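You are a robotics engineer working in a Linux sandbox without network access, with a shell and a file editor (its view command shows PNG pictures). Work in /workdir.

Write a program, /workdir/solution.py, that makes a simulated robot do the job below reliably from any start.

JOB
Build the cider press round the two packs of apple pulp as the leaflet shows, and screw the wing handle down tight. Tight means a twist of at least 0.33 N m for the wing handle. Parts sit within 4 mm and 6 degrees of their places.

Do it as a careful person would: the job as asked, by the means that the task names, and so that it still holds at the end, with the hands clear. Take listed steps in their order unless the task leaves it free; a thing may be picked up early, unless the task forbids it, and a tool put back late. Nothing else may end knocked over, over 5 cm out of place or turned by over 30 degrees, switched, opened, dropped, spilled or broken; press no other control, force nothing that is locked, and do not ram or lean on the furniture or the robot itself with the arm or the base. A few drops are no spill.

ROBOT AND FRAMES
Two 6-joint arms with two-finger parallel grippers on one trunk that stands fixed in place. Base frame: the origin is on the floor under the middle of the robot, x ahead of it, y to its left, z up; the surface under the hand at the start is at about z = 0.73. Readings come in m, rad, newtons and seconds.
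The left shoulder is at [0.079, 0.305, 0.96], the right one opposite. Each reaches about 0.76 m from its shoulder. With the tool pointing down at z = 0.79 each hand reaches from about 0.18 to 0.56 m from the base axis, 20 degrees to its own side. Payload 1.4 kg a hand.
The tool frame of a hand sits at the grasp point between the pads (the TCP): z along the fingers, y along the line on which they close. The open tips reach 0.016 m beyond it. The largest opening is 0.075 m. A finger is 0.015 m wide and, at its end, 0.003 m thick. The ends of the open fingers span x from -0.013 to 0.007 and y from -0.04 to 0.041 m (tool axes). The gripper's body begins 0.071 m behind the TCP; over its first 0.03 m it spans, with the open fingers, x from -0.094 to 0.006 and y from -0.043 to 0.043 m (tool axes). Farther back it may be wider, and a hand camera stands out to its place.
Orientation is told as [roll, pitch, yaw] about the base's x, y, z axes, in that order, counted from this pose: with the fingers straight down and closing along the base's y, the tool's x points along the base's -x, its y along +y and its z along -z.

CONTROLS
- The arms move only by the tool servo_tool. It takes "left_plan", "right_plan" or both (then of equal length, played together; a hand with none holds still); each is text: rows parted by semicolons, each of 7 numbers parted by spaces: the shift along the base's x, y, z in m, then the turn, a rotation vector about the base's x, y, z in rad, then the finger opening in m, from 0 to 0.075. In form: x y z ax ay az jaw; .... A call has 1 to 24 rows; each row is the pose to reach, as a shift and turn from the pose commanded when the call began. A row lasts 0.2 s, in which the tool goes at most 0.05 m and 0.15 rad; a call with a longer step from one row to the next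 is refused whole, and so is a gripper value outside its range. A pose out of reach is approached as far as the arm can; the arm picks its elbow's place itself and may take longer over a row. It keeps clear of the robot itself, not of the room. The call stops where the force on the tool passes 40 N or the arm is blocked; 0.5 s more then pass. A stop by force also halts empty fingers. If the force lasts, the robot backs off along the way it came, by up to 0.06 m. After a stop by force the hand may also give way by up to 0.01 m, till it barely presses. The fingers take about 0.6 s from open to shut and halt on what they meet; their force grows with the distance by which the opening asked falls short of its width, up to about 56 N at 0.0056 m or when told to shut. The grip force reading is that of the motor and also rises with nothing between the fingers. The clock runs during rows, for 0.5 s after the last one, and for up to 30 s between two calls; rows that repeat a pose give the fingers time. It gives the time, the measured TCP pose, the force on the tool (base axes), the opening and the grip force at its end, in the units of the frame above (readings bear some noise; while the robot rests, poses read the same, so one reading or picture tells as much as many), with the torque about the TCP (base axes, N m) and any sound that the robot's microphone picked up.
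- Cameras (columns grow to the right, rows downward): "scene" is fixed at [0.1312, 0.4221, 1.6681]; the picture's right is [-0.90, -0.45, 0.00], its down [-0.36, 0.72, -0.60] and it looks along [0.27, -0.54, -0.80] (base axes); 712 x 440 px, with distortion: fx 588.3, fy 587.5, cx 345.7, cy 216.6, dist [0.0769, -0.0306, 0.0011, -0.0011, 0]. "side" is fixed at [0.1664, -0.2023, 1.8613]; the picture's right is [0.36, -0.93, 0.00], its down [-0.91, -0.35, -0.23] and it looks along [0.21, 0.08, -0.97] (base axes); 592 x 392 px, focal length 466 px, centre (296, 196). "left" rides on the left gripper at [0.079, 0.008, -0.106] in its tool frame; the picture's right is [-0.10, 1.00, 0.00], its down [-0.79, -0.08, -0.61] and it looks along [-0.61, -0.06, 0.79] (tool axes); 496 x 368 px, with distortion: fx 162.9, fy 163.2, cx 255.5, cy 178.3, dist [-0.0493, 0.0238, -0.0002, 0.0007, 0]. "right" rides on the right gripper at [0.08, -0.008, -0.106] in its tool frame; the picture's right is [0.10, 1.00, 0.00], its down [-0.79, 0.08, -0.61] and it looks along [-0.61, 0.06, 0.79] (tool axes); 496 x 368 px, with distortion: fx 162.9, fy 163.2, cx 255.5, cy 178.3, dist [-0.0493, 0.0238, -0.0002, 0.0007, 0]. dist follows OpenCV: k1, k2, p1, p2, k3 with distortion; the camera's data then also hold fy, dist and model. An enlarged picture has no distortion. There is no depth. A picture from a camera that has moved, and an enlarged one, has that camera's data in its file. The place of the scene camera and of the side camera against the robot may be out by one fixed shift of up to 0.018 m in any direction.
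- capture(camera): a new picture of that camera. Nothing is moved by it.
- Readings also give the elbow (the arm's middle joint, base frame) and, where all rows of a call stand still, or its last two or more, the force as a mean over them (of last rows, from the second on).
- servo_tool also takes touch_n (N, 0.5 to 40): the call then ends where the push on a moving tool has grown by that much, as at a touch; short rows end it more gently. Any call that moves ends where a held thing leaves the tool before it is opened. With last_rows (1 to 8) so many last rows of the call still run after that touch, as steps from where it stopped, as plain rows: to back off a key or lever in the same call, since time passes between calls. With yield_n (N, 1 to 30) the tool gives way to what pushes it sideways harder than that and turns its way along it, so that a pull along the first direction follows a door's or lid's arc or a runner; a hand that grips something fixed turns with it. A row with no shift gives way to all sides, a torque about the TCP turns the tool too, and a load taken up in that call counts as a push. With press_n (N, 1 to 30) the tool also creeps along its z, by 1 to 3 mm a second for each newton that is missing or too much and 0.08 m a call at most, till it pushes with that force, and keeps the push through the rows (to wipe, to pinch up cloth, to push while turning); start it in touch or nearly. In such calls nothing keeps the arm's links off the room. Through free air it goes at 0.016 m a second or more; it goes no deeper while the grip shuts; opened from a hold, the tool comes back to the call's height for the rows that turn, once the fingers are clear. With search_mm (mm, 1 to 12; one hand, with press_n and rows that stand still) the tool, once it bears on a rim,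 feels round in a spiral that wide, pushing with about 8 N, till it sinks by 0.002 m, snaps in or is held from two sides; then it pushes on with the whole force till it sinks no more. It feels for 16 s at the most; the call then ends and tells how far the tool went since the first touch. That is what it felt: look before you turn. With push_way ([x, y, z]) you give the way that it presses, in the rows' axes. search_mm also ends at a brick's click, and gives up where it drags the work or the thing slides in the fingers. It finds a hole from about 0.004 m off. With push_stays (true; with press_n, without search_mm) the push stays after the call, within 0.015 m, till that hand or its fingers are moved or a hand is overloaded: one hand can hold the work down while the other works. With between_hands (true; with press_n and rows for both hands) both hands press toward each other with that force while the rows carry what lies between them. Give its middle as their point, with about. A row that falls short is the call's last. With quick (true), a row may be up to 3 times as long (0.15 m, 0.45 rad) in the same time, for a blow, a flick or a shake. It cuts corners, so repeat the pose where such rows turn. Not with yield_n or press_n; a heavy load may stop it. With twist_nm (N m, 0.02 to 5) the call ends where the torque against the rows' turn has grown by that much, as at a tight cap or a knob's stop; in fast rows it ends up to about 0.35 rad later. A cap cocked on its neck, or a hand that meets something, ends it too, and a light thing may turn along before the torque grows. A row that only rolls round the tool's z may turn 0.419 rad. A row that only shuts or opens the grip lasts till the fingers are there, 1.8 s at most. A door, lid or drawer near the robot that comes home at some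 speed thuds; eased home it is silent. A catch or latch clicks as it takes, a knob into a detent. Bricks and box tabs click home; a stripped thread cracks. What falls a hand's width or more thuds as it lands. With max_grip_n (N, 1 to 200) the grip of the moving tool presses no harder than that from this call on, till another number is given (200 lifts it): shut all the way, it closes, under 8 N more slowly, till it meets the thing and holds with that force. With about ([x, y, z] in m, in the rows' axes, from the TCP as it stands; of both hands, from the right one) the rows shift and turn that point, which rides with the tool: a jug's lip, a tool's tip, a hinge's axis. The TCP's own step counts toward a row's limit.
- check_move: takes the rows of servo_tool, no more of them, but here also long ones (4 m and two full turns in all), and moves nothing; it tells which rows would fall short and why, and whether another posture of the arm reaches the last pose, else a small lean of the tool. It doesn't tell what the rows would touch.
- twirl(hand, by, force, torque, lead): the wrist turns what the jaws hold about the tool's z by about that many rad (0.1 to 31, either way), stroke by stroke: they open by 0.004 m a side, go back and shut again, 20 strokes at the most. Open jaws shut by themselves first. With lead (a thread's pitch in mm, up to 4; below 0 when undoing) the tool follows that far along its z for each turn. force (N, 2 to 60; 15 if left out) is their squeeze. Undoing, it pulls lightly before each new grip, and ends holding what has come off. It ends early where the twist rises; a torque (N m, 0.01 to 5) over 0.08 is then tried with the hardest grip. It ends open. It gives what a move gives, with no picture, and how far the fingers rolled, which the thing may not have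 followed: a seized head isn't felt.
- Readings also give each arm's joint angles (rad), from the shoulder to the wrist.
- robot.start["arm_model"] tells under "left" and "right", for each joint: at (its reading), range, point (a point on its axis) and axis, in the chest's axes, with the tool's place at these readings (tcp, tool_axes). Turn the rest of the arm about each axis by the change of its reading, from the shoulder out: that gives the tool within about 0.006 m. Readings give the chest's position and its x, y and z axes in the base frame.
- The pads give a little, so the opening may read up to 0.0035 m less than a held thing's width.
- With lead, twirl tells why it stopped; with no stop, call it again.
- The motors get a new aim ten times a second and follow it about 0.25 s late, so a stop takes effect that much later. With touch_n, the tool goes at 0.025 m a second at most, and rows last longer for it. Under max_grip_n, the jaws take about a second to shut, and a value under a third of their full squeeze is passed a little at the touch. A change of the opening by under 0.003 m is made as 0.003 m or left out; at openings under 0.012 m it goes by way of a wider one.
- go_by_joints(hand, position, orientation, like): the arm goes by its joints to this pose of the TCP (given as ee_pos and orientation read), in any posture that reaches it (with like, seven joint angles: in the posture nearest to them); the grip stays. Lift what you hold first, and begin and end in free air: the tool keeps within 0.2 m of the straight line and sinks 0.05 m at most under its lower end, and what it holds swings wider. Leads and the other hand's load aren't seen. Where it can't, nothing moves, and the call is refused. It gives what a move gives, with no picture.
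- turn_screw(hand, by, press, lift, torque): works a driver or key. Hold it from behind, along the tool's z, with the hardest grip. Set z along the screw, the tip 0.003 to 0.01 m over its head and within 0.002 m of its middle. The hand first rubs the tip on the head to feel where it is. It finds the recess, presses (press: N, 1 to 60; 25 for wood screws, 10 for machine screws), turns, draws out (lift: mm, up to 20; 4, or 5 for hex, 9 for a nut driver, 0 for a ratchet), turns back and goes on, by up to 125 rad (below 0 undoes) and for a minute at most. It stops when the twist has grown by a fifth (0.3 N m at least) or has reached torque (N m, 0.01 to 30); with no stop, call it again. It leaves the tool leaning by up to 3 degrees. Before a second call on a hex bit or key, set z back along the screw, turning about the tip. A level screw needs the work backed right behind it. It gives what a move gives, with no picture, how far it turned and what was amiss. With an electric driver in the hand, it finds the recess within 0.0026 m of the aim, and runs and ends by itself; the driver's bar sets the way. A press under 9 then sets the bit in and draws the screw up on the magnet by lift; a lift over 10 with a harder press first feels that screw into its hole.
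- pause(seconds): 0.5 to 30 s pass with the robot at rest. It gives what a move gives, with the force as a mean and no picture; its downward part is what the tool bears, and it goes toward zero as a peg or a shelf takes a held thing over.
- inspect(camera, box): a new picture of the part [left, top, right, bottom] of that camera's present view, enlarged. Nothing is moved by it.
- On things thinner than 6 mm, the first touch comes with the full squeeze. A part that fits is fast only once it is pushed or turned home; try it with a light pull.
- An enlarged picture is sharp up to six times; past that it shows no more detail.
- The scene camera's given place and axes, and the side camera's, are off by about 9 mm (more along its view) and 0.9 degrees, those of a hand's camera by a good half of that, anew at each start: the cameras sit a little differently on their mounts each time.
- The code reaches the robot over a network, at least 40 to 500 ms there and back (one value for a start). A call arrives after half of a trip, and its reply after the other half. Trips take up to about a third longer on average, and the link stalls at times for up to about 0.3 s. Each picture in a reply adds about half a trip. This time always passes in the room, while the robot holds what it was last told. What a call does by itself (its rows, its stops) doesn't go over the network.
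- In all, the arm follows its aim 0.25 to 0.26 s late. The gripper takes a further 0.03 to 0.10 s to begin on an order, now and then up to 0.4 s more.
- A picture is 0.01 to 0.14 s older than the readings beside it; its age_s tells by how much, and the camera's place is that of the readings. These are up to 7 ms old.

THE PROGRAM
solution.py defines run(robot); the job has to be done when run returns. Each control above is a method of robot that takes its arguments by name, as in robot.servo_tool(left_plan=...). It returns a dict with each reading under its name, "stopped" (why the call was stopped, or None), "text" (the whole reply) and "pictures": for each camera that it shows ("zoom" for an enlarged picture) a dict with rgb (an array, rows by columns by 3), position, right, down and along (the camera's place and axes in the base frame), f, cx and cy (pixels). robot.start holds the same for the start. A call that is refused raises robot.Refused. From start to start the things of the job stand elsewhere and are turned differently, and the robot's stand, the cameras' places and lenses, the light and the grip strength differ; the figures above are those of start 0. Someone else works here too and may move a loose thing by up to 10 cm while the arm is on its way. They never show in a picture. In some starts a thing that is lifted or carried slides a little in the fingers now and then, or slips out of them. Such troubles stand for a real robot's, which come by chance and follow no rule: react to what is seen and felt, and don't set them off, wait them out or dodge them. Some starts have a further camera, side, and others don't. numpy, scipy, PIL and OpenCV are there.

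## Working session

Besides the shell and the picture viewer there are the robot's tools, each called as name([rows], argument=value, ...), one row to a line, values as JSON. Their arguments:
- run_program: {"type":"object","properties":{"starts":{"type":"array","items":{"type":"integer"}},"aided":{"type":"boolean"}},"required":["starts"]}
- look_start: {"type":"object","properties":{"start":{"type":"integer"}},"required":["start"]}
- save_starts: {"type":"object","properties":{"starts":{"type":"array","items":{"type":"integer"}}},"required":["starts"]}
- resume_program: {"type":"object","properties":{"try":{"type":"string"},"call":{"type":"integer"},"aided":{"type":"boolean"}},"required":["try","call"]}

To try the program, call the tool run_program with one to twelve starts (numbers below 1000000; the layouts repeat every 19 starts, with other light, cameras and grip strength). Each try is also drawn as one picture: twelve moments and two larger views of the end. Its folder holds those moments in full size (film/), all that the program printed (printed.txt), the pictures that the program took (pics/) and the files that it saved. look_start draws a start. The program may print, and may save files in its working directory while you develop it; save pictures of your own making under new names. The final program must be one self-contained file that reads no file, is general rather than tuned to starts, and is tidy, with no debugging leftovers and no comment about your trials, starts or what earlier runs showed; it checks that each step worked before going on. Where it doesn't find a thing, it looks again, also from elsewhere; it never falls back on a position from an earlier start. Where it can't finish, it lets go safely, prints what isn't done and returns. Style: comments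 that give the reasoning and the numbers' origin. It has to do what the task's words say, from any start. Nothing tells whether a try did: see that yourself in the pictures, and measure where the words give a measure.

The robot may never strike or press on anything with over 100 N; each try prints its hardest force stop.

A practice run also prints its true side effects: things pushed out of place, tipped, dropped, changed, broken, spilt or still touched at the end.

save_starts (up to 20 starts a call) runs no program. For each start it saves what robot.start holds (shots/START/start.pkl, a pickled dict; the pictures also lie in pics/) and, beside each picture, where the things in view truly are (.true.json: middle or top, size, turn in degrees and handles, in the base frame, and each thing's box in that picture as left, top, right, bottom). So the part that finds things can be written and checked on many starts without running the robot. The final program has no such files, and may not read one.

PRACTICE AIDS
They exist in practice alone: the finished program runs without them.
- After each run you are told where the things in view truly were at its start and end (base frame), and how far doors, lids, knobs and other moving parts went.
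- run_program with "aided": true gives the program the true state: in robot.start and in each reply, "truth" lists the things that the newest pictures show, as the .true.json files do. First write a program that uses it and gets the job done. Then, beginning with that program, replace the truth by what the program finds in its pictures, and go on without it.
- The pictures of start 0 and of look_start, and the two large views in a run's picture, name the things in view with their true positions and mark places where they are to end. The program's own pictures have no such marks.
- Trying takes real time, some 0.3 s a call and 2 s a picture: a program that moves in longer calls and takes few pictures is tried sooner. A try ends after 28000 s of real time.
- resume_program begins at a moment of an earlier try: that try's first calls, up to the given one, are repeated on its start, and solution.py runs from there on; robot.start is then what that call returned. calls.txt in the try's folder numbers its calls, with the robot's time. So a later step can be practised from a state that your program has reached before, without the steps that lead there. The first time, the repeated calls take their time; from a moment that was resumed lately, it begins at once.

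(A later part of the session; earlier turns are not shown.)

```bash
cd /workdir && cat src/i_cell.py exp/w1.py exp/wbase.py /tmp/q2.py; ls drops scenes
```

```text
# ------------------------------------------------------------- the workplace
class Thing(Frame):
    def __init__(self, belief, kind, parent, local, spread):
        super().__init__(belief, parent, local, spread)
        self.kind, self.fitted = kind, False

    @property
    def shape(self):
        return self.kind.shape

    @property
    def name(self):
        return self.kind.name

    @property
    def middle(self):
        return apply(self.T, self.shape.middle)


class Cell:
    """The robot, its cameras and the things before it, as far as they are known."""

    def __init__(self, robot):
        self.robot, self.belief, self.kinds = robot, Belief(), part_kinds()
        self.arms = {hand: Arm(robot, self.belief, hand) for hand in SIDE}
        self.cameras = {name: Camera(self.belief, name, picture, self.arms.get(name))
                        for name, picture in robot.start["pictures"].items()}
        self.things, self.pan = [], None
        # The table, and the plate and post of the robot's own stand.
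        self.fixtures = [(box_shape(0.17, 1.2, -1.2, 1.2, 0.6, TABLE_Z, step=0.5), np.eye(4)),
                         (box_shape(-0.2, 0.168, -0.428, 0.428, 0.8, 0.883, step=0.02), np.eye(4)),
                         (box_shape(-0.17, -0.07, -0.05, 0.05, 0.875, 1.7, step=0.03), np.eye(4))]

    def add(self, kind, parent, local, spread):
        self.things.append(Thing(self.belief, self.kinds[kind], parent, local, spread))
        return self.things[-1]

    def forget(self, thing):
        if thing in self.things:
            self.things.remove(thing)
            self.belief.retire(thing)

    @contextlib.contextmanager
    def keeping_over(self, pts):
        """For the while, have the hands keep out of the box round the points; it reaches far down, so that the way out is upward."""
        self.fixtures.append((box_shape(*np.c_[pts.min(0) - 0.5 * UP, pts.max(0)].ravel(), step=0.1), np.eye(4)))
        try:
            yield
        finally:
            del self.fixtures[-1]

    def other(self, arm):
        return next(a for a in self.arms.values() if a is not arm)

    def boards(self):
        return [t for t in self.things if t.name in ("board", "rack", "full rack")]

    def rack(self):
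        return next(t for t in self.things if t.name == "rack")

    def front(self):
        """The table begins at about this x: 50 to 70 mm before the boards."""
        return min((apply(t.T, t.shape.corners)[:, 0].min() for t in self.boards()), default=0.24) - 0.06

    def screens(self, camera, but=None):
        """All that may hide something from a camera or in a shot, in its frame."""
        bodies = [(t.shape, t.T) for t in self.things if t is not but and not isinstance(t.parent, Arm)]
        bodies += camera.robot_then if isinstance(camera, Shot) else self.robot_before(camera)
        to_camera = inv(camera.T)
        return [(shape, to_camera @ T) for shape, T, *owner in bodies + self.fixtures[1:3] if owner != [but]]

    def robot_before(self, camera):
        """The arms and what they hold, but for the camera's own housing."""
        bodies = [(arm.held.shape, arm.held.T, arm.held) for arm in self.arms.values() if arm.held]
        for arm in self.arms.values():
            bodies += [body for body in arm.bodies() if not (arm is camera.parent and body[0] is STALK)]
        return bodies

    def hidden(self, camera, pts):
        """Which of the points the arms hide from a camera, or hid in a shot."""
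        rays = pts - camera.T[:3, 3]
        ranges = np.linalg.norm(rays, axis=1)
        bodies = camera.robot_then if isinstance(camera, Shot) else self.robot_before(camera)
        depths = [shape.depth(apply(inv(T), camera.T[:3, 3]), rays / ranges[:, None] @ T[:3, :3]) for shape, T, *_ in bodies]
        return np.min(depths, 0) < ranges

    def shoot(self, camera, pts=None):
        """Take a picture, enlarged round the points if there are any; None if they are out of view."""
        if pts is None:
            reply = self.robot.capture(camera=camera.name)
        elif box := camera.box_round(pts):
            reply = self.robot.inspect(camera=camera.name, box=box)
        else:
            return None
        return Shot(camera, next(iter(reply["pictures"].values())), self.robot_before(camera))

    def try_fit(self, shot, thing):
        """Fit a thing to a shot; None if too little of it would be in view."""
        X, screens = inv(shot.T) @ thing.T, self.screens(shot, thing)
        outline = Outline(shot.view, thing.shape, X, screens)
        if outline.share.sum() < 3:
            return None
        prior = self.belief.spread(thing, shot) + np.diag(spread6(0.3, 0.1) ** 2)
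        fit = match(shot.view, outline, X, prior, thing.kind.rough)
        if np.abs(apply(fit.pose, thing.shape.corners) - apply(X, thing.shape.corners)).max() > 0.006:
            # So far from where it was expected, other edges of it are in view.
            outline = Outline(shot.view, thing.shape, fit.pose, screens)
            if outline.share.sum() >= 3:
                fit = Fit(shot.view, outline, X, prior, thing.kind.rough, twist_of(inv(X) @ fit.pose), [3, 2, 1])
        fit.good = fit.quality > (0.5 if thing.name == "pan" else 0.4) and fit.surprise < 40
        return fit

    def track(self, shot, thing):
        """Fit a thing to a shot, and take the result in if it is good."""
        fit = self.try_fit(shot, thing)
        if fit and fit.good:
            self.belief.fuse(thing, shot, fit.pose, fit.info, fit.pull)
        return fit

    def reconcile(self, thing, shots):
        """Track a thing in all the shots, beginning with the one whose fit the others bear out best; returns the fits."""
        def fits(order):
            return [fit for shot in order if (fit := self.track(shot, thing))]

        def merit(order):
            with self.belief.trial():
                return sum(fit.merit for fit in fits(order))

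        return fits(max((shots[k:] + shots[:k] for k in range(len(shots))), key=merit, default=[]))

    @contextlib.contextmanager
    def all_views(self, pts, marks):
        """Shots of the points from every camera, each with the `marks` tracked in it."""
        shots = [shot for camera in self.cameras.values() if (shot := self.shoot(camera, pts))]
        for shot, mark in itertools.product(shots, marks):
            self.track(shot, mark)
        yield shots
        for shot in shots:
            self.belief.retire(shot)

    def choose_turn(self, thing, shots, turns):
        """Turn a thing about its z by the one of `turns` (degrees) in which it suits the shots best."""
        def merit(T):
            thing.local = T
            return sum(fit.merit for shot in shots if (fit := self.try_fit(shot, thing)))

        thing.local = max([thing.local @ pose(rz(a * DEG)) for a in turns], key=merit)

    def look(self, camera, things, pts=None):
        """Take a picture round `pts` (or round the things) and track the things in turn."""
        shot = self.shoot(camera, np.vstack([apply(t.T, t.shape.points) for t in things]) if pts is None else pts)
        if shot is None:
            return {}
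        fits = {thing: self.track(shot, thing) for thing in things}
        self.belief.retire(shot)
        return {thing: fit for thing, fit in fits.items() if fit}

    def measure(self, thing, base, point, enough):
        """Look from the cameras that tell most, till `point` of a thing is known against `base` to `enough` (m).

        Returns the fits of the thing.
        """
        near = apply(base.T, base.shape.points) if isinstance(base, Thing) else np.zeros((0, 3))
        near = near[np.linalg.norm(near - apply(thing.T, point), axis=1) < 0.07]
        pts = np.vstack([apply(thing.T, thing.shape.points), near])
        things = [t for t in (base, thing) if isinstance(t, Thing)]
        cameras, fits = list(self.cameras.values()), []

        def doubt(cov):
            H = adjoint(pose(None, -point)) @ self.belief.relation(thing, base)
            spread = H @ cov @ H.T
            return math.sqrt(np.trace(spread[:3, :3]) + 0.025 ** 2 * np.trace(spread[3:, 3:]))

        def promise(camera):
            box, cov = camera.box_round(pts), self.belief.cov
            for t in things if box else ():
                X = inv(camera.T) @ t.T
                outline = Outline(camera.lens.enlarged(box), t.shape, X, self.screens(camera, t), 150)
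                if outline.share.sum() >= 3:
                    H, info = self.belief.relation(t, camera), outline.promise(X, t.kind.rough)
                    PH = cov @ H.T
                    cov = cov - PH @ np.linalg.solve(np.eye(6) + info @ H @ PH, info) @ PH.T
            return doubt(cov)

        while cameras and len(fits) < 3:
            now, outlook = doubt(self.belief.cov), [promise(camera) for camera in cameras]
            # A fit to the wrong edges may pass as good, but hardly twice, and never as very good.
            sure = sum(1 + (fit.quality > 0.55) for fit in fits if fit.good) >= 2
            if sure and (now < enough or min(outlook) > 0.88 * now):
                break
            fit = self.look(cameras.pop(int(np.argmin(outlook))), things, pts).get(thing)
            fits += [fit] if fit else []
        return fits

    def find_fingers(self, arm):
        """A hand's camera sits some millimetres off its given place: measure that on the fingers."""
        camera, jaws = self.cameras[arm.hand], finger_shape([1, -1], arm.opening)
        shot = self.shoot(camera, apply(arm.T, jaws.edges[jaws.edges[:, 14] < 2, :3]))
        self.belief.retire(shot)
        X = inv(camera.T) @ arm.T
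        prior = self.belief.spread(arm, camera) + np.diag(spread6(0.3, 0.1) ** 2)
        fit = match(shot.view, Outline(shot.view, jaws, X), X, prior, 0.0004)
        if fit.quality > 0.45:
            self.belief.fuse(arm, camera, fit.pose, fit.info, fit.pull)
        return fit.quality > 0.45

    def obstacles(self, arm=None, skip=()):
        """What `arm` must keep clear of; with no arm, all that stays where it is."""
        bodies = [(t.shape, t.T) for t in self.things if t not in skip and not isinstance(t.parent, Arm)]
        if arm:
            other = self.other(arm)
            bodies += other.bodies() + ([(other.held.shape, other.held.T)] if other.held else [])
        return bodies + self.fixtures
def main(robot,s):
    w,steps=begin(robot)
    try:
        while steps:
            if steps[0][0].name=='stave' and len(steps[0])==8: steps[0]=stave_order(w.cell,steps[0])
            checkpoint(w,steps)
            w.fill(steps[0][0])
            steps[0].pop(0)
            if not steps[0]: steps.pop(0)
        checkpoint(w,steps)
        h=Handle(w,[t for t in w.cell.things if t.name=='wing'][0])
        _t=h.tighten
        def tighten(): checkpoint(w,steps); return _t()
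        h.tighten=tighten
        h.screw_down(); print('done',REC.n)
    except Trouble as e:
        log('TROUBLE, giving up',traceback.format_exc()[-700:]); print('gave up:',e,REC.n); checkpoint(w,steps)
    stand_clear(w)
def desc(c):
    T=c.T@c.grip; return '%s e%d o%d d%d c%.1f'%(np.round(T[:2,3],2),math.asin(min(1,-T[2,2]))/DEG,(c.opening-c.width)*1000,c.drop*1000,c.cost)
def state(call,tag):
    th=call.station.thing; arm=call.arm; R=call.T[:3,:3]; foot=th.shape.middle*[1,1,0]
    log(tag,'off',mm((apply(th.T,foot)-apply(call.T,foot))@R),dg(gap(call.T,th.T)[1]@R),'F',arm.force,'aim-read',mm(gap(arm.reading,arm.aim)[0]),'gap',mm(arm.opening),'t',REC.last['time_s'])
def wrap_method(cls,name,before=None,after=None):
    f=getattr(cls,name)
    def g(self,*a,**k):
        if before: before(self,*a,**k)
        r=f(self,*a,**k)
        if after: after(r,self,*a,**k)
        return r
    setattr(cls,name,g)
_plan=plan
def plan(cell,things,seat,begun):
    t=time.process_time(); r=_plan(cell,things,seat,begun)
    if not r: log('PLAN none',seat.name,[(np.round(t.middle,3),np.round(t.T[2,:3],2)) for t in things][:2]); return r
    a,b=r
    log('PLAN',seat.name,int(yaw_of(seat.local)/DEG),'%s w%d z%d: %s > %s %s'%(a.arm.hand,a.width*1000,1000*apply(a.grip,[0,0,.006])[2],desc(a),desc(b),'SEAT' if b.station.seat else 'REST'),'fallen'*fallen(a.station.thing),'%.0fs'%(time.process_time()-t)); return a,b
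def _taken(r,w,call):
    arm=call.arm; log('taken gap',mm(arm.opening),'width',mm(call.width),'F',arm.force,'aim-read',mm(gap(arm.reading,arm.aim)[0]),'grip',REC.last[arm.hand+'_grasp_force'])
wrap_method(Worker,'take',after=_taken)
def _inhand(r,w,call,*a):
    d,t=gap(np.eye(4),call.arm.held.local@call.grip); log('in hand',mm(d),dg(t),'' if r is call else 'REVISED '+desc(r)); state(r,'  ')
wrap_method(Worker,'in_hand',after=_inhand)
wrap_method(Worker,'lower',before=lambda w,call,h,st: state(call,'lower from'),after=lambda r,w,call,h,st: state(call,'lower to %.0f %s'%(h*1000,r)+(' steer %s'%mm(st[:2]) if st.any() else '')))
def _seated(r,w,th,seat):
    P=w.cell.pan.T@seat.local; P=min([P@T for T in th.kind.turns],key=lambda T:norm(gap(T,th.T)[1]))
    if norm(P[:3,3]-th.T[:3,3])<0.05: log('SEATED' if r<0.8 else 'NOT SEATED',th.name,mm((th.middle-apply(P,th.shape.middle))@P[:3,:3]),dg(gap(P,th.T)[1]@P[:3,:3]),'t',REC.last['time_s'])
    else: log('NOT SEATED, rests at',np.round(th.middle,3),'up',np.round(th.T[2,:3],2))
wrap_method(Worker,'misfit',after=_seated)
_ex=Scout.examine
def examine(self,*a):
    t=Cell.track; Cell.track=_track
    try: return _ex(self,*a)
    finally: Cell.track=t
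Scout.examine=examine
def resume():
    import glob
    run,n=open('/workdir/resume.txt').read().split(); REC.n=int(n)
    return load(glob.glob('/workdir/runs/%s*/ck%s.pkl'%(run,n))[0])
def begin(robot):
    if robot.start['time_s']>0: return resume()
    c=Cell(robot); sc=Scout(c); sc.set_out(); return Worker(c,sc),leaflet_steps()
def checkpoint(w,steps): save('ck%d.pkl'%REC.n,(w,steps),w.cell); log('CHECKPOINT')

wrap_method(Worker,'recover',before=lambda w,arm,thing: log('TROUBLE',str(sys.exc_info()[1])[:90],'held',bool(arm.held),'gap',mm(arm.opening),'at',np.round(thing.middle,3),'t',REC.last['time_s']))
_where=Worker.whereabouts
def whereabouts(self,thing):
    was=thing.middle; r=_where(self,thing)
    if r is not thing or norm(r.middle-was)>0.006: log('TROUBLE over:','same' if r is thing else 'found anew','moved',mm(r.middle-was),'up',np.round(r.T[2,:3],2))
    return r
Worker.whereabouts=whereabouts
_fa=find_again
def find_again(scout,thing,guesses=()):
    was=thing.middle; r=_fa(scout,thing,guesses); log('TROUBLE hunted',r.name,'moved',mm(r.middle-was),'to',np.round(r.middle,3),'up',np.round(r.T[2,:3],2),'t',REC.last['time_s']); return r
wrap_method(Hunt,'best',after=lambda r,h,sc,name,g,spot: log('TROUBLE  rating %.2f'%r[0],name,len(h.shots),np.round(apply(r[1],h.cell.kinds[name].shape.middle),3),np.round(r[1][2,:3],2)))
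_br=best_righting
def best_righting(cell,pack):
    way,arm,R=r=_br(cell,pack); log('PLAN righting',arm.hand,'skew',dg(way.skew),'run',mm(way.run),way.square,np.round(R[:,2],2)); return r
_WATCH=[]
def _moved(r,arm,*a):
    if _WATCH:
        tip=apply(arm.T,Handle.TIP)-_WATCH[0].wing.T[:3,3]; a=math.atan2(tip[1],tip[0])
        log('wing push at %.0f r %.1f z %.1f'%(a/DEG,1000*norm(tip[:2]),1000*tip[2]),'F',np.round(arm.force@rz(a),1))
wrap_method(Arm,'move',after=_moved)
for _n in ('crank','tighten'): wrap_method(Handle,_n,before=lambda h,*a:_WATCH.append(h),after=lambda r,h,*a:_WATCH.clear())
wrap_method(Handle,'choose_push',after=lambda r,h: log('WING push',r[0].hand,np.round(r[1][:3,2],2),np.round(r[1][:3,0],2),'point',mm(r[2]),'dir',np.round(-r[3][:2,1],2)))
def _located(r,h):
    L=inv(h.cell.pan.T)@h.wing.T; log('WING at',mm(L[:3,3]),'yaw %.0f tilt %.1f gap %.1f'%(yaw_of(h.wing.T)/DEG,tilt_of(L)/DEG,1000*h.gap()),'pan',mm(h.cell.pan.T[:2,3]),dg(yaw_of(h.cell.pan.T)))
wrap_method(Handle,'locate',after=_located)
wrap_method(Handle,'choose_round',after=lambda r,h,z: log('WING round',r[0].hand,dg(r[1:3])))
wrap_method(Handle,'crank',after=lambda r,h,*a: log('WING cranked, stopped',r,'expect yaw %.0f'%(yaw_of(h.wing.T)/DEG)))
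wrap_method(Handle,'tighten',after=lambda r,h: log('WING tight',r))
wrap_method(Worker,'start_thread',after=lambda r,w,call: log('WING started',mm((inv(w.cell.pan.T)@call.arm.held.T)[:3,3]),'stroke',dg(gap(call.arm.held.T,call.T)[1][2])))
import sys,time,glob; sys.path.insert(0,'/workdir')
from devlib import *
def desc(st,arm,g):
    c=Call(st,arm,g); T=c.T@c.grip
    return '%s e%d az%d c%.1f'%(np.round(T[:2,3],2),math.asin(min(1,-T[2,2]))/DEG,math.atan2(T[1,2],T[0,2])/DEG,c.cost)
def chain(c,things,seat):
    t=time.time(); cost,legs=best_way(c,things,seat)
    return '%.0fs cost %.1f '%(time.time()-t,cost)+' || '.join('%s w%d: %s > %s'%(arm.hand[0],1000*a.widths[g],desc(a,arm,g),desc(b,arm,g)) for a,b,arm,g in legs)
if __name__=='__main__':
  for n in sys.argv[1:]:
    w,steps,th=load('drops/fell_%s.pkl'%n); c=w.cell
    s=source(c,th)
    for arm in c.arms.values(): s.examine(arm)
    print(n,th.name,mm(th.middle),np.round(th.T[2,:3],2),'grips',[int(np.isfinite(s.costs(a)).sum()) for a in c.arms.values()],'lift',mm(s.lift),chain(c,[th],steps[0][0]),flush=True)
drops:
039_start1_1103_1.pkl
039_start1_1103_2.pkl
039_start1_168_1.pkl
039_start1_168_2.pkl
039_start1_2617_1.pkl
039_start1_2617_2.pkl
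039_start1_3014_1.pkl
039_start2_181_1.pkl
039_start2_181_2.pkl
039_start2_290_1.pkl
039_start2_351_1.pkl
039_start2_351_2.pkl
039_start2_487_1.pkl
039_start2_487_2.pkl
039_start2_666_1.pkl
039_start3_1223_1.pkl
039_start3_1223_2.pkl
039_start3_512_1.pkl
039_start3_512_2.pkl
039_start3_656_1.pkl
039_start3_656_2.pkl
039_start3_865_1.pkl
039_start3_865_2.pkl
039_start5_281_1.pkl
039_start5_312_1.pkl
039_start5_452_1.pkl
039_start5_623_1.pkl
039_start5_623_2.pkl
fell_1_1103.pkl
fell_1_168.pkl
fell_1_2617.pkl
fell_2_181.pkl
fell_2_290.pkl
fell_2_351.pkl
fell_2_487.pkl
fell_2_666.pkl
fell_3_1223.pkl
fell_3_512.pkl
fell_3_656.pkl
fell_5_281.pkl
fell_5_312.pkl
fell_5_452.pkl
fell_5_623.pkl
hard_2_0.pkl
hard_2_2.pkl
hard_2_3.pkl
hard_2_4.pkl
hard_2_5.pkl
hard_2_6.pkl
hard_4_1.pkl
hard_6_2.pkl
survey_1.pkl
survey_2.pkl
survey_3.pkl
survey_5.pkl

scenes:
0.pkl
1.pkl
10.pkl
12.pkl
13.pkl
14.pkl
15.pkl
16.pkl
17.pkl
18.pkl
2.pkl
3.pkl
4.pkl
5.pkl
6.pkl
7.pkl
8.pkl
9.pkl
```

```bash
cd /workdir && for s in 76 77 78 79 80 81 82 83 84 85 86 87; do echo "== $s"; W=170 ./lg 043_start$s 'TROUBLE|PLAN none' | grep -v rating | head -12; done; cat /tmp/q5.py; cat /tmp/q3.py
```

```text
== 76
430 TROUBLE the right arm was stopped: stopped in row 8 (right hand): the held thing left the tool; th held True gap 0.0 at [0.621 0.114 0.829] t 714.4
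472 TROUBLE hunted stave moved [ -4.7 -70.9 -69.6] to [0.616 0.043 0.759] up [-0.01  1.    0.01] t 815.4
472 PLAN none stave [(array([0.616, 0.043, 0.759]), array([-0.01,  1.  ,  0.01]))]
472 TROUBLE, giving up Traceback (most recent call last):
== 77
502 TROUBLE the right arm was stopped: stopped in row 11 (right hand): the held thing left the tool; t held True gap 0.0 at [ 0.392 -0.239  0.856] t 789.6
518 TROUBLE hunted plate moved [ -17.7   -2.7 -100. ] to [ 0.374 -0.241  0.756] up [ 0.02 -0.    1.  ] t 815.4
== 78
111 TROUBLE the left arm was stopped: stopped in row 5 (left hand): the held thing left the tool; the  held True gap 0.0 at [0.372 0.279 0.918] t 190.3
293 TROUBLE, giving up  = self.move_on(*leg)
    was=thing.middle; r=_fa(scout,thing,guesses); log('TROUBLE hunted',r.name,'moved',mm(r.middle-was),'to',np.round(r.middle,3),'up',np.round(r.T[2,:3],2),'t',REC.last['
== 79
== 80
128 PLAN none pack [(array([0.295, 0.298, 0.749]), array([ 1., -0.,  0.]))]
150 PLAN none pack [(array([0.312, 0.265, 0.748]), array([1.  , 0.02, 0.01]))]
173 PLAN none pack [(array([0.315, 0.263, 0.749]), array([1., 0., 0.]))]
645 TROUBLE the right arm was stopped: stopped in row 5 (right hand): the held thing left the tool; th held True gap 0.0 at [ 0.575 -0.215  0.896] t 974.7
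660 TROUBLE hunted hoop moved [   2.6  -21.  -125.4] to [ 0.578 -0.236  0.771] up [-0.    0.16  0.99] t 998.8
== 81
== 82
102 TROUBLE the left arm was stopped: stopped in row 12 (left hand): the held thing left the tool; the held True gap 0.0 at [0.399 0.317 0.842] t 180.7
115 TROUBLE hunted pack moved [-52.7 -59.3 -92.5] to [0.346 0.257 0.75 ] up [-1.   -0.01  0.  ] t 198.0
115 PLAN none pack [(array([0.346, 0.257, 0.75 ]), array([-1.  , -0.01,  0.  ]))]
115 TROUBLE, giving up Traceback (most recent call last):
== 83
== 84
304 TROUBLE the right arm was stopped: stopped in row 6 (right hand): the held thing left the tool; th held True gap 0.0 at [0.555 0.03  0.834] t 509.7
333 TROUBLE hunted stave moved [ -2.2  18.7 -37.4] to [0.553 0.048 0.796] up [ 0. -0.  1.] t 573.3
478 TROUBLE the right arm was stopped: stopped in row 7 (right hand): the held thing left the tool; th held True gap 0.0 at [ 0.563 -0.446  0.792] t 815.1
492 TROUBLE hunted hoop moved [ -9.3   1.3 -33. ] to [ 0.554 -0.445  0.759] up [-0. -0.  1.] t 837.8
== 85
559 TROUBLE the right arm was stopped: stopped in row 6 (right hand): the held thing left the tool; th held True gap 0.0 at [ 0.428 -0.212  0.828] t 814.7
574 TROUBLE hunted plate moved [ -6.5 -47.2 -72.1] to [ 0.421 -0.26   0.756] up [ 0.04 -0.    1.  ] t 839.5
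== 86
== 87
import sys,time; sys.path.insert(0,'/workdir'); sys.path.insert(0,'/tmp')
from devlib import *
from collections import Counter
for n in sys.argv[1:]:
    w,steps,th=load('drops/fell_%s.pkl'%n); c=w.cell; s=source(c,th)
    print(n,'pan',np.round(c.pan.T[:2,3],3),'n grips',len(s.tools),Counter(np.round(s.widths*1000)),np.round(th.T[:3,:3],2).tolist())
    for arm in c.arms.values():
        tb=s.table(arm); tu,g=np.nonzero(np.isfinite(tb)); print(arm.hand,len(g),Counter(np.round(s.widths[g]*1000)))
        if not len(g): continue
        tools=s.T@s.turns[tu]@s.tools[g]; q,_=arm.solve(tools)
        G={}
        for t in c.things+[None]:
            if t is th: continue
            gp=arm.room(q,s.widths[g]+0.007,[(t.shape,t.T)] if t else c.fixtures,0.008)
            if gp.min()<0.001: G[(t.name if t else 'fix')+str(len(G))]=gp
        allg=np.min(list(G.values()),0)
        print({k:int((v<0.001).sum()) for k,v in G.items()},'best',mm(np.sort(allg)[-5:]))
        for k in np.argsort(-allg)[:3]: print('  ',mm(tools[k,:3,3]),np.round(tools[k,:3,2],2),mm(s.widths[g[k]]),{a:float(mm(v[k])) for a,v in G.items() if v[k]<0.002})
# synthetic fallen staves, with the other seven fitted
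import sys,time; sys.path.insert(0,'/workdir'); sys.path.insert(0,'/tmp')
from devlib import *
from q2 import chain
def fell(c,th,rng,mode):
    sh=th.shape; obs=c.obstacles(skip=[th]); rack=c.rack()
    for _ in range(300):
        if mode=='groove':
            return rack.T@shifted(resting(sh,(0,1,0)),[rng.choice(GROOVES),rng.uniform(-.07,.07),BOARD+.0003])
        a=apply(rack.T,RACK_PLACES[rng.integers(8)]); s=rng.uniform(0,0.8); p=a+s*(c.pan.T[:3,3]-a)+rng.normal(size=3)*0.05; p[2]=TABLE_Z+0.08
        T=shifted(pose(rz(rng.uniform(0,6.3)))@resting(sh,(1,0,0)),p)
        P=shifted(T,np.outer(np.arange(0,-0.085,-0.0005),UP)); g=room([(sh,P)],obs,0.002)
        k=np.argmax(g<0.0003)
        if k>0 and overhang(sh,P[k],obs)<-0.004: return P[k]
if __name__=='__main__':
  for s in map(int,sys.argv[1:]):
    c,sc=load('scenes/%d.pkl'%s); steps=leaflet_steps(); rng=np.random.default_rng(s)
    for seat,t in zip(steps[0],[t for t in c.things if t.name=='pack']): t.local=c.pan.T@seat.local; t.fitted=True
    order=stave_order(c,steps[1]); st=[t for t in c.things if t.name=='stave']
    for seat,t in zip(order[:-1],st): t.local=c.pan.T@seat.local; t.fitted=True
    th=st[-1]; print('==',s,'pan',np.round(c.pan.T[:2,3],2),'rack',np.round(c.rack().T[:2,3],2),int(yaw_of(c.rack().T)/DEG))
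    for k,mode in enumerate(['groove']*2+['flat']*5):
        th.local=fell(c,th,rng,mode); src=source(c,th)
        for arm in c.arms.values(): src.examine(arm)
        out=chain(c,[th],order[-1])
        if 'inf' in out: save('drops/hard_%d_%d.pkl'%(s,k),(c,sc,th,order[-1]),c)
        print(k,mode,np.round(th.middle,3),'dir %d'%(wrap(math.atan2(th.T[1,2],th.T[0,2]),math.pi)/DEG),[int(np.isfinite(src.costs(a)).sum()) for a in c.arms.values()],out[:150],flush=True)
```

```bash
cd /workdir && cat src/c_shape.py | sed -n 1,207p; sed -n 1,60p devlib.py
```

```text
# -------------------------------------------------------------------- shapes
class Convex:
    """The points with normals @ x <= offsets, and within `radius` of an upright axis if given."""

    def __init__(self, normals, offsets, radius=None, centre=(0, 0)):
        self.normals, self.offsets = np.array(normals, float), np.array(offsets, float)
        self.radius, self.centre = radius, np.array(centre, float)

    def span(self, origin, rays):
        """Where the rays origin + t * rays go in and come out."""
        along = rays @ self.normals.T
        along = np.where(np.abs(along) < 1e-12, 1e-12, along)
        t = (self.offsets - self.normals @ origin) / along
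        enter, leave = np.where(along < 0, t, -1e9).max(1), np.where(along > 0, t, 1e9).min(1)
        if self.radius:
            o, d = origin[:2] - self.centre, rays[:, :2]
            a, b = (d * d).sum(1) + 1e-15, d @ o
            root = np.sqrt(np.maximum(b * b - a * (o @ o - self.radius ** 2), 0))
            enter, leave = np.maximum(enter, (-b - root) / a), np.minimum(leave, (-b + root) / a)
        return enter, leave

    def distance(self, pts):
        """Signed distance of points, a lower bound near the corners."""
        d = (pts @ self.normals.T - self.offsets).max(-1)
        if self.radius:
            d = np.maximum(d, np.linalg.norm(pts[..., :2] - self.centre, axis=-1) - self.radius)
        return d


def slab(z0, z1, radius=None, centre=(0, 0)):
    return Convex([-UP, UP], [-z0, z1], radius, centre)


def oblong(x0, x1, y0, y1, yaw=0.0):
    return np.array([[x0, y0], [x1, y0], [x1, y1], [x0, y1]]) @ rz(yaw)[:2, :2].T


def bow(radius, flat, z, facets):
    """Corners of the part of a circle beyond x = flat."""
    a = np.linspace(-1, 1, facets + 1) * math.acos(flat / radius)
    return np.c_[radius * np.cos(a), radius * np.sin(a), np.full(len(a), z)]


class Shape:
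    """A part as solids (each less an optional hollow) and as samples of its edges.

    An edge sample is a row of: point, tangent, the normals of its two faces,
    the radius to which the edge is rounded, the number of its stretch, and how it
    shows: 0 always, 1 only as a contour, 2 never.
    """

    def __init__(self, step=0.002):
        self.step = step
        self.solids, self.barrels, self.edges = [], [], np.zeros((0, 15))

    def add_edge(self, pts, tangent, n1, n2, bevel, soft=0):
        rows = np.zeros((len(pts), 15))
        rows[:, 0:3], rows[:, 3:6], rows[:, 6:9], rows[:, 9:12] = pts, tangent, n1, n2
        # Samples share a number, and so their errors, in stretches of about 20 mm.
        stretch = np.arange(len(pts)) * max(1, round(len(pts) * self.step / 0.02)) // len(pts)
        rows[:, 12], rows[:, 13], rows[:, 14] = bevel, len(self.edges) + stretch, soft
        self.edges = np.vstack([self.edges, rows])

    def line(self, a, b, n1, n2, bevel=0.0, soft=0):
        a, b = np.array(a, float), np.array(b, float)
        n = max(1, int(norm(b - a) / self.step + 0.137))
        self.add_edge(a + np.outer((np.arange(n) + 0.5) / n, b - a), unit(b - a), n1, n2, bevel, soft)

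    def arc(self, radius, z, face, side=1, bevel=0.0, centre=(0, 0)):
        n = max(16, int(2 * math.pi * radius / self.step + 0.137))
        a = 2 * math.pi * (np.arange(n) + 0.5) / n
        out = np.c_[np.cos(a), np.sin(a), np.zeros(n)]
        self.add_edge(radius * out + [*centre, z], np.cross(UP, out), side * out, face * UP, bevel)

    def walls(self, outline, z0, z1, bevel=0.0, side=1, edges="tbv"):
        """Top, bottom and vertical edges of an upright prism; returns the prism."""
        pts = np.c_[outline, np.zeros(len(outline))]
        normals = [unit(np.cross(b - a, UP)) for a, b in zip(pts, np.roll(pts, -1, 0))]
        for k, (a, b) in enumerate(zip(pts, np.roll(pts, -1, 0))):
            n, before = side * normals[k], side * normals[k - 1]
            if "t" in edges:
                self.line(a + z1 * UP, b + z1 * UP, n, UP, bevel)
            if "b" in edges:
                self.line(a + z0 * UP, b + z0 * UP, n, -UP, bevel)
            if "v" in edges:
                self.line(a + z0 * UP, a + z1 * UP, n, before, bevel)
        return Convex(normals + [-UP, UP], [n @ a for n, a in zip(normals, pts)] + [-z0, z1])

    def prism(self, outline, z0, z1, bevel=0.0, edges="tbv", hollow=None):
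        self.solids.append((self.walls(outline, z0, z1, bevel, 1, edges), hollow))

    def bore(self, radius, z0, z1, bevel=0.0, edges="tb"):
        for key, z, face in (("t", z1, 1), ("b", z0, -1)):
            if key in edges:
                self.arc(radius, z, face, -1, bevel)
        return slab(-1, 1, radius)

    def cylinder(self, radius, z0, z1, bevel=0.0, edges="tbv", hollow=None, centre=(0, 0)):
        for key, z, face in (("t", z1, 1), ("b", z0, -1)):
            if key in edges:
                self.arc(radius, z, face, 1, bevel, centre)
        if "v" in edges:
            self.barrels.append((radius, z0 + bevel, z1 - bevel, centre))
        self.solids.append((slab(z0, z1, radius, centre), hollow))

    def loft(self, rings, bevel=0.0, crease=0.8):
        """A convex body through rings of corners (anticlockwise about the way they are stacked).

        Edges whose faces meet at less than `crease` rad count only as contours.
        """
        rings = np.array(rings, float)
        after = np.roll(rings, -1, 1)
        sides = np.cross(after[1:] - rings[:-1], rings[1:] - after[:-1])
        sides /= np.linalg.norm(sides, axis=2, keepdims=True)
        ends = [sign * unit(np.cross(rings[k], after[k]).sum(0)) for sign, k in ((-1, 0), (1, -1))]
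        for i, j in np.ndindex(rings.shape[:2]):
            below = sides[i - 1, j] if i else ends[0]
            above = sides[i, j] if i < len(sides) else ends[1]
            edges = [(after[i, j], below, above)]
            if i < len(sides):
                edges.append((rings[i + 1, j], sides[i, j], sides[i, j - 1]))
            for end, n1, n2 in edges:
                self.line(rings[i, j], end, n1, n2, bevel, n1 @ n2 > math.cos(crease))
        normals = np.vstack([sides.reshape(-1, 3), ends])
        self.solids.append((Convex(normals, (rings.reshape(-1, 3) @ normals.T).max(0)), None))

    def done(self):
        """Work out the bounding box and the points by which contact is tested."""
        pts = [self.edges[:, :3]]
        for radius, z0, z1, centre in self.barrels:
            n = max(6, int(2 * math.pi * radius / 0.012))
            a, z = np.meshgrid(2 * math.pi * np.arange(n) / n, np.arange(z0, z1, 0.005))
            pts.append(np.c_[radius * np.cos(a.ravel()) + centre[0], radius * np.sin(a.ravel()) + centre[1], z.ravel()])
        pts = np.vstack(pts)
        self.low, self.high = pts.min(0), pts.max(0)
        self.middle, self.radius = (self.low + self.high) / 2, norm(self.high - self.low) / 2
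        self.corners = np.array([np.where(k, self.high, self.low) for k in np.ndindex(2, 2, 2)])
        self.points = pts[np.unique(np.round(pts / max(0.004, self.step)), axis=0, return_index=True)[1]]
        return self

    def outline(self, eye):
        """The edge samples that face the eye: points, tangents, edge numbers, the points before rounding."""
        e = self.edges
        ray = e[:, :3] - eye
        front1, front2 = (ray * e[:, 6:9]).sum(1) < 0, (ray * e[:, 9:12]).sum(1) < 0
        contour = front1 != front2
        # A rounded edge shows its contour, or its highlight, a little inside the sharp corner.
        middle = e[:, 6:9] + e[:, 9:12]
        out = np.where(contour[:, None], np.cross(ray, e[:, 3:6]), middle)
        out *= (np.where((out * middle).sum(1) < 0, -1, 1) / (np.linalg.norm(out, axis=1) + 1e-12))[:, None]
        inset = middle / np.maximum(1 + (e[:, 6:9] * e[:, 9:12]).sum(1), 0.3)[:, None]
        seen = (contour & (e[:, 14] < 2)) | (front1 & (e[:, 14] == 0))
        parts = [np.c_[e[:, :3] + e[:, 12:13] * (out - inset), e[:, 3:6], e[:, 13], e[:, :3]][seen]]
        for k, (radius, z0, z1, centre) in enumerate(self.barrels):
            to_eye = eye[:2] - centre
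            n = max(1, int((z1 - z0) / self.step + 0.137))
            for side in (-1, 1):
                a = math.atan2(to_eye[1], to_eye[0]) + side * math.acos(min(1, radius / (norm(to_eye) + 1e-9)))
                x, y = centre[0] + radius * math.cos(a), centre[1] + radius * math.sin(a)
                rows = np.tile([x, y, 0, 0, 0, 1, -100.0 * (2 * k + 1 + (side > 0)), x, y, 0], (n, 1))
                rows[:, 2] = rows[:, 9] = z0 + (z1 - z0) * (np.arange(n) + 0.5) / n
                parts.append(rows)
        rows = np.vstack(parts)
        return rows[:, :3], rows[:, 3:6], rows[:, 6], rows[:, 7:]

    def depth(self, origin, rays, graze=0.0):
        """First t at which each of the unit rays is inside the part for longer than `graze`."""
        first = np.full(len(rays), 1e9)
        to_middle = self.middle - origin
        near = np.nonzero(to_middle @ to_middle - (rays @ to_middle) ** 2 < self.radius ** 2)[0]
        for solid, hollow in self.solids if len(near) else ():
            enter, leave = solid.span(origin, rays[near])
            enter = np.maximum(enter, 0)
            if hollow is not None:
                h0, h1 = hollow.span(origin, rays[near])
                enter = np.where((h0 <= enter + graze) & (h1 > enter), h1, enter)
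            first[near] = np.where(leave - enter > graze, np.minimum(first[near], enter), first[near])
        return first

    def distance(self, pts):
        d = np.full(pts.shape[:-1], 1e9)
        for solid, hollow in self.solids:
            ds = solid.distance(pts)
            d = np.minimum(d, ds if hollow is None else np.maximum(ds, -hollow.distance(pts)))
        return d


def clearance(a, poses_a, b, poses_b, cap):
    """The gap between two shapes, up to `cap`, for each pair of poses [n, 4, 4] or [4, 4]."""
    a_in_b = (inv(poses_b) @ poses_a).reshape(-1, 4, 4)
    gaps = np.full(len(a_in_b), cap)
    sides = ((a, b, a_in_b), (b, a, inv(a_in_b)))
    near = np.ones(len(gaps), bool)
    for one, other, T in sides:
        box = apply(T, one.corners)
        near &= ((box.min(1) < other.high + cap) & (box.max(1) > other.low - cap)).all(1)
    near = np.nonzero(near)[0]
    for chunk in np.array_split(near, len(near) // 200 + 1) if len(near) else ():
        for one, other, T in sides:
            pts = apply(T[chunk], one.points)
            k, j = np.nonzero(((pts > other.low - cap) & (pts < other.high + cap)).all(2))
            np.minimum.at(gaps, chunk[k], other.distance(pts[k, j]))
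    return gaps


import pickle,glob,json,sys,os
for _f in sorted(glob.glob('/workdir/src/*.py')): exec(compile(open(_f).read(),_f,'exec'))
exec(open('/workdir/exp/ckpt.py').read())
from mont import mont
np.set_printoptions(precision=4,suppress=True,linewidth=170)
def loadpics(run):
    log,pics=pickle.load(open(glob.glob(f'/workdir/runs/{run}*/log.pkl')[0],'rb'))
    for p in pics: p['rgb']=cv2.imdecode(p['png'],1)
    return log,pics
def samples(v,shape,T,occ=(),idx=None):
    """T: part in camera frame"""
    eye=inv(T)[:3,3]; P,Dn,ids,sharp=shape.outline(eye)
    Pc=apply(T,P); px=v.project(Pc); t=v.project(Pc+1e-4*Dn@T[:3,:3].T)-px; L=np.linalg.norm(t,axis=1)
    n=(t/(L[:,None]+1e-12))[:,::-1]*[-1,1]
    if idx is None:
        Ps=apply(T,sharp); dist=np.linalg.norm(Ps,axis=1)
        ok=v.inside(px)&(Pc[:,2]>0.02)&(L>0.25e-4*v.focal[0]/Pc[:,2])
        for sh,To in [(shape,T)]+list(occ):
            Ti=inv(To); ok&=sh.depth(Ti[:3,3],(Ps/dist[:,None])@Ti[:3,:3].T,0.0006)>dist-0.0012
        idx=np.nonzero(ok)[0]
    return Pc[idx],px[idx],n[idx],idx
def jac(v,Pc,c):
    px=v.project(Pc); J=[]
    for k in range(6):
        e=np.eye(3)[k%3]*1e-6
        J.append((v.project(Pc+(e if k<3 else np.cross(e,Pc-c)))-px)/1e-6)
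    return np.stack(J,-1)
def bump(T,d,c): return shifted(turned(T,d[3:],c),d[:3])
def match1(v,px,n,sig):
    off,s=v.edges_near(px,n,int(2.5*sig+2)); w=s*np.exp(-0.5*(off/sig)**2); k=w.argmax(1); r=np.arange(len(px))
    return off[r,k],w[r,k]
def refine(v,shape,T,sigs=(6,4,3,2,1.5,1.2,1.2),occ=(),prior=(0.02,0.2)):
    for sig in sigs:
        Pc,px,n,_=samples(v,shape,T,occ)
        if len(px)<10: return T,0
        c=Pc.mean(0); J=np.einsum('nij,ni->nj',jac(v,Pc,c),n); r,w=match1(v,px,n,sig)
        T=bump(T,np.linalg.solve(J.T@(J*w[:,None])/sig**2+np.diag(np.repeat(prior,3)**-2.),J.T@(w*r)/sig**2),c)
    return T,w.mean()
def draw(v,items,scale=1.0,label='',occ=(),gamma=1.0):
    im=cv2.resize((255*(v.rgb[:,:,::-1]/255.)**gamma).astype(np.uint8),None,fx=scale,fy=scale,interpolation=cv2.INTER_CUBIC)
    for k,(sh,T) in enumerate(items):
        Pc,px,n,_=samples(v,sh,T,[x for j,x in enumerate(items) if j!=k]+list(occ))
        for p in (px+.5)*scale-.5: cv2.circle(im,(int(round(p[0]*16)),int(round(p[1]*16))),8,(0,255,0),-1,cv2.LINE_AA,4)
    cv2.putText(im,label,(3,15),0,0.6,(0,255,255),2); return im
def rectify(v,T,o,a,b,ext,res=0.0002,grid=0.01,gamma=0.7):
    """T part in camera; plane o+s*a+t*b; ext=(s0,s1,t0,t1); t upward in picture"""
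    s=np.arange(ext[0],ext[1],res); t=np.arange(ext[3],ext[2],-res); S,Tt=np.meshgrid(s,t)
    P=np.array(o)+S[...,None]*np.array(a)+Tt[...,None]*np.array(b)
    im=cv2.remap(v.rgb[:,:,::-1].copy(),v.project(apply(T,P)).astype(np.float32),None,cv2.INTER_CUBIC)
    im=(255*(im/255.)**gamma).astype(np.uint8); ov=im.copy()
    for g in np.arange(np.ceil(ext[0]/grid),ext[1]/grid):
        x=int(round((g*grid-ext[0])/res)); cv2.line(ov,(x,0),(x,9999),(255,255,0),1); cv2.putText(im,'%d'%round(g*grid*1000),(x+1,10),0,0.35,(255,255,255))
    for g in np.arange(np.ceil(ext[2]/grid),ext[3]/grid):
        y=int(round((ext[3]-g*grid)/res)); cv2.line(ov,(0,y),(9999,y),(255,255,0),1); cv2.putText(im,'%d'%round(g*grid*1000),(1,y-1),0,0.35,(255,255,255))
    return cv2.addWeighted(im,0.7,ov,0.3,0)
def truth(s):
    d={}
    for f in glob.glob(f'/workdir/shots/{s}/pics/*.true.json'):
        for t in json.load(open(f))['things']: d[(t['name'],tuple(t['centre']))]=t
    return list(d.values())
```

```bash
cd /workdir && cat exp/ckpt.py; cat src/f_belief.py | sed -n 1,111p; grep -n "^def \|^[A-Z_, ]* =" src/a_geom.py src/b_kin.py; ls runs/043_start76/ | head -40
```

```text
import pickle,copyreg,zlib
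def _mine(c): return isinstance(c,type) and globals().get(c.__name__) is c and c.__module__==Arm.__module__
def _blank(c): return c.__new__(c)
def _view(d):
    v=View.__new__(View); v.__dict__.update(d); v.rgb=cv2.imdecode(v.rgb,1); v.colour=colour_of(v.rgb); return v
def _named(kinds):
    d={'cls:'+k:v for k,v in globals().items() if _mine(v)}
    d.update({'PALM':PALM,'SH':SHOULDER,'STALK':STALK,'F1':FINGERS[1],'F-1':FINGERS[-1],**{'L%d'%j:s for j,s in LIMBS}})
    for k,v in kinds.items(): d['kind:'+k]=v; d['shape:'+k]=v.shape
    d['kinds']=kinds; d['robot']=globals().get('REC'); return d
class _Call:
    def __init__(s,f): s.f=f
    def __call__(s,*a): return s.f(*a)
_CALLS={'blank':_Call(_blank),'view':_Call(_view)}
def save(name,obj,cell):
    ids={id(v):k for k,v in {**_named(cell.kinds),**_CALLS}.items() if v is not None}
    class P(pickle.Pickler):
        def persistent_id(s,o): return ids.get(id(o))
        def reducer_override(s,o):
            if type(o) is View: return _CALLS['view'],({**o.__dict__,'fields':{},'colour':None,'rgb':cv2.imencode('.png',o.rgb)[1]},)
            if _mine(type(o)): return _CALLS['blank'],(type(o),),o.__dict__
            return NotImplemented
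    with open(name,'wb') as f: P(f).dump(obj)
_KINDS=[]
def load(name):
    if not _KINDS: _KINDS.append(part_kinds())
    d={**_named(_KINDS[0]),**_CALLS}
    class U(pickle.Unpickler):
        def persistent_load(s,k): return d.get(k)
    return U(open(name,'rb')).load()
# -------------------------------------------------------------------- belief
class Belief:
    """One Kalman filter over the errors of everything whose pose matters.

    Cameras, arms and things all enrol here. A picture tells how a thing lies
    against a camera; the filter shares the surprise out among them, so the arms
    and cameras get calibrated by the same looks that find the parts.
    """

    def __init__(self):
        self.cov = np.zeros((0, 0))
        self.members = []

    def enrol(self, member, spread):
        start = len(self.cov)
        self.cov = block_diag(self.cov, np.diag(np.square(spread)))
        self.members.append(member)
        return slice(start, len(self.cov))

    def retire(self, member):
        keep = np.r_[:member.slot.start, member.slot.stop:len(self.cov)]
        self.cov, size = self.cov[np.ix_(keep, keep)], len(self.cov) - len(keep)
        place = self.members.index(member)
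        del self.members[place]
        for later in self.members[place:]:
            later.slot = slice(later.slot.start - size, later.slot.stop - size)

    @contextlib.contextmanager
    def trial(self):
        """Whatever is taken in meanwhile is forgotten again."""
        cov, members, states = self.cov.copy(), list(self.members), [dict(vars(member)) for member in self.members]
        yield
        self.cov, self.members = cov, members
        for member, state in zip(members, states):
            vars(member).update(state)

    def relation(self, frame, other):
        """How the twist of `frame` against `other` (None: the base), in its own axes, hangs on the errors."""
        return adjoint(inv(frame.T)) @ (frame.jacobian() - (other.jacobian() if other else 0))

    def spread(self, frame, other):
        H = self.relation(frame, other)
        return H @ self.cov @ H.T

    def fuse(self, frame, other, seen, info, pull=np.zeros(6)):
        """Take in that `frame` lies at `seen` in `other`; info and pull are the fit's curvature and slope."""
        applied = np.zeros(len(self.cov))
        for _ in range(3):
            H = self.relation(frame, other)
            miss = twist_of(inv(frame.T) @ (other.T if other else np.eye(4)) @ seen)
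            PH = self.cov @ H.T
            gain = PH @ np.linalg.inv(np.eye(6) + info @ H @ PH)
            errors = gain @ (info @ (miss + H @ applied) + pull)
            for member in self.members:
                member.correct((errors - applied)[member.slot])
            applied = errors
        self.cov -= gain @ info @ PH.T
        self.cov = (self.cov + self.cov.T) / 2


class Frame:
    """A pose in a parent frame (None: the base), with an uncertain twist in its own axes."""

    def __init__(self, belief, parent, local, spread):
        self.belief, self.parent, self.local = belief, parent, local
        self.slot = belief.enrol(self, spread)

    @property
    def T(self):
        return self.parent.T @ self.local if self.parent else self.local

    def jacobian(self):
        J = self.parent.jacobian() if self.parent else np.zeros((6, len(self.belief.cov)))
        J[:, self.slot] += adjoint(self.T)
        return J

    def correct(self, errors):
        self.local = nudged(self.local, errors)

    def attach(self, parent):
        """From now on ride with `parent`."""
        H, cov = self.belief.relation(self, parent), self.belief.cov
        self.local = inv(parent.T) @ self.T if parent else self.T
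        self.parent = parent
        cov[self.slot] = H @ cov
        cov[:, self.slot] = cov @ H.T

    def relabel(self, turn):
        """Count the frame as turned in a way that leaves the thing looking the same."""
        A, cov = adjoint(inv(turn)), self.belief.cov
        self.local = self.local @ turn
        cov[self.slot] = A @ cov[self.slot]
        cov[:, self.slot] = cov[:, self.slot] @ A.T

    def loosen(self, spread, axes=None):
        """Allow for an unseen shift and turn along and about `axes` (its own if None)."""
        A = np.eye(6) if axes is None else adjoint(inv(self.T) @ axes)
        self.belief.cov[self.slot, self.slot] += A @ np.diag(np.square(spread)) @ A.T

    def reset(self, parent, local, spread, axes=None):
        """Forget what was known, and start anew."""
        self.parent, self.local = parent, local
        self.belief.cov[self.slot] = self.belief.cov[:, self.slot] = 0
        self.loosen(spread, axes)


def spread6(shift, turn):
    """Six spreads from one or three for the shift (mm) and for the turn (degrees)."""
    return np.r_[np.ones(3) * shift / 1000, np.ones(3) * turn * DEG]


src/a_geom.py:13:UP = np.array([0.0, 0.0, 1.0])
src/a_geom.py:14:TOOL_DOWN = np.diag([-1.0, 1.0, -1.0])    # tool axes at roll = pitch = yaw = 0
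src/a_geom.py:15:DEG = math.pi / 180
src/a_geom.py:18:def rot(v):
src/a_geom.py:23:def rotvec(R):
src/a_geom.py:27:def rx(a):
src/a_geom.py:31:def ry(a):
src/a_geom.py:35:def rz(a):
src/a_geom.py:39:def pose(R=None, p=(0, 0, 0)):
src/a_geom.py:40:    T = np.eye(4)
src/a_geom.py:47:def inv(T):
src/a_geom.py:54:def apply(T, pts):
src/a_geom.py:60:def nudged(T, twist):
src/a_geom.py:65:def twist_of(T):
src/a_geom.py:69:def adjoint(T):
src/a_geom.py:71:    A = np.zeros((6, 6))
src/a_geom.py:77:def turned(T, v, about):
src/a_geom.py:79:    R = rot(v)
src/a_geom.py:83:def blend(A, B, s):
src/a_geom.py:88:def gap(A, B):
src/a_geom.py:93:def unit(v):
src/a_geom.py:98:def norm(v):
src/a_geom.py:102:def wrap(a, period=2 * math.pi):
src/a_geom.py:106:def yaw_of(T):
src/a_geom.py:110:def tilt_of(T):
src/a_geom.py:114:def shifted(T, shifts):
src/b_kin.py:8:SWIVEL_X, SWIVEL_Y, SHOULDER_OUT, SHOULDER_Z = 0.06, 0.3, 0.02, 0.96
src/b_kin.py:9:UPPER, FORE, FORE_UP = 0.264, 0.245, 0.06
src/b_kin.py:10:WRIST, TOOL_LEN, TOOL_OFF = 0.074, 0.1663, 0.044
src/b_kin.py:11:FORE_LEN, FORE_ANGLE = math.hypot(FORE, FORE_UP), math.atan2(FORE_UP, FORE)
src/b_kin.py:12:Q_LOW = np.array([-2.58, -1.535, -1.32, -3.106, -1.535, -2.059])
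src/b_kin.py:13:Q_HIGH = np.array([2.58, 2.059, 1.483, -0.035, 1.535, 2.059])
src/b_kin.py:14:JOINT_AXES = [2, 1, 1, 1, 0, 2]
src/b_kin.py:15:LINKS = [(SHOULDER_OUT, 0, 0), (0, 0, UPPER), (FORE, 0, FORE_UP), (0, 0, -WRIST), (0, 0, 0), (-TOOL_OFF, 0, -TOOL_LEN)]
src/b_kin.py:16:SIDE = {"left": 1, "right": -1}
src/b_kin.py:19:def joints_of(hand, reading):
src/b_kin.py:25:def links(hand, q):
src/b_kin.py:28:    T = pose(None, [SWIVEL_X, SIDE[hand] * SWIVEL_Y, SHOULDER_Z])
src/b_kin.py:36:        T = frames[-1] @ pose(None, link)
src/b_kin.py:40:def fk(hand, q):
src/b_kin.py:44:def joint_twists(hand, q):
src/b_kin.py:51:def ik(hand, T, bias=np.zeros(6)):
calls.txt
ck166.pkl
ck202.pkl
ck237.pkl
ck272.pkl
ck310.pkl
ck345.pkl
ck379.pkl
ck418.pkl
ck472.pkl
ck57.pkl
ck91.pkl
film
film.png
log.txt
ov
pics
printed.txt
rec.pkl
solution.py
```

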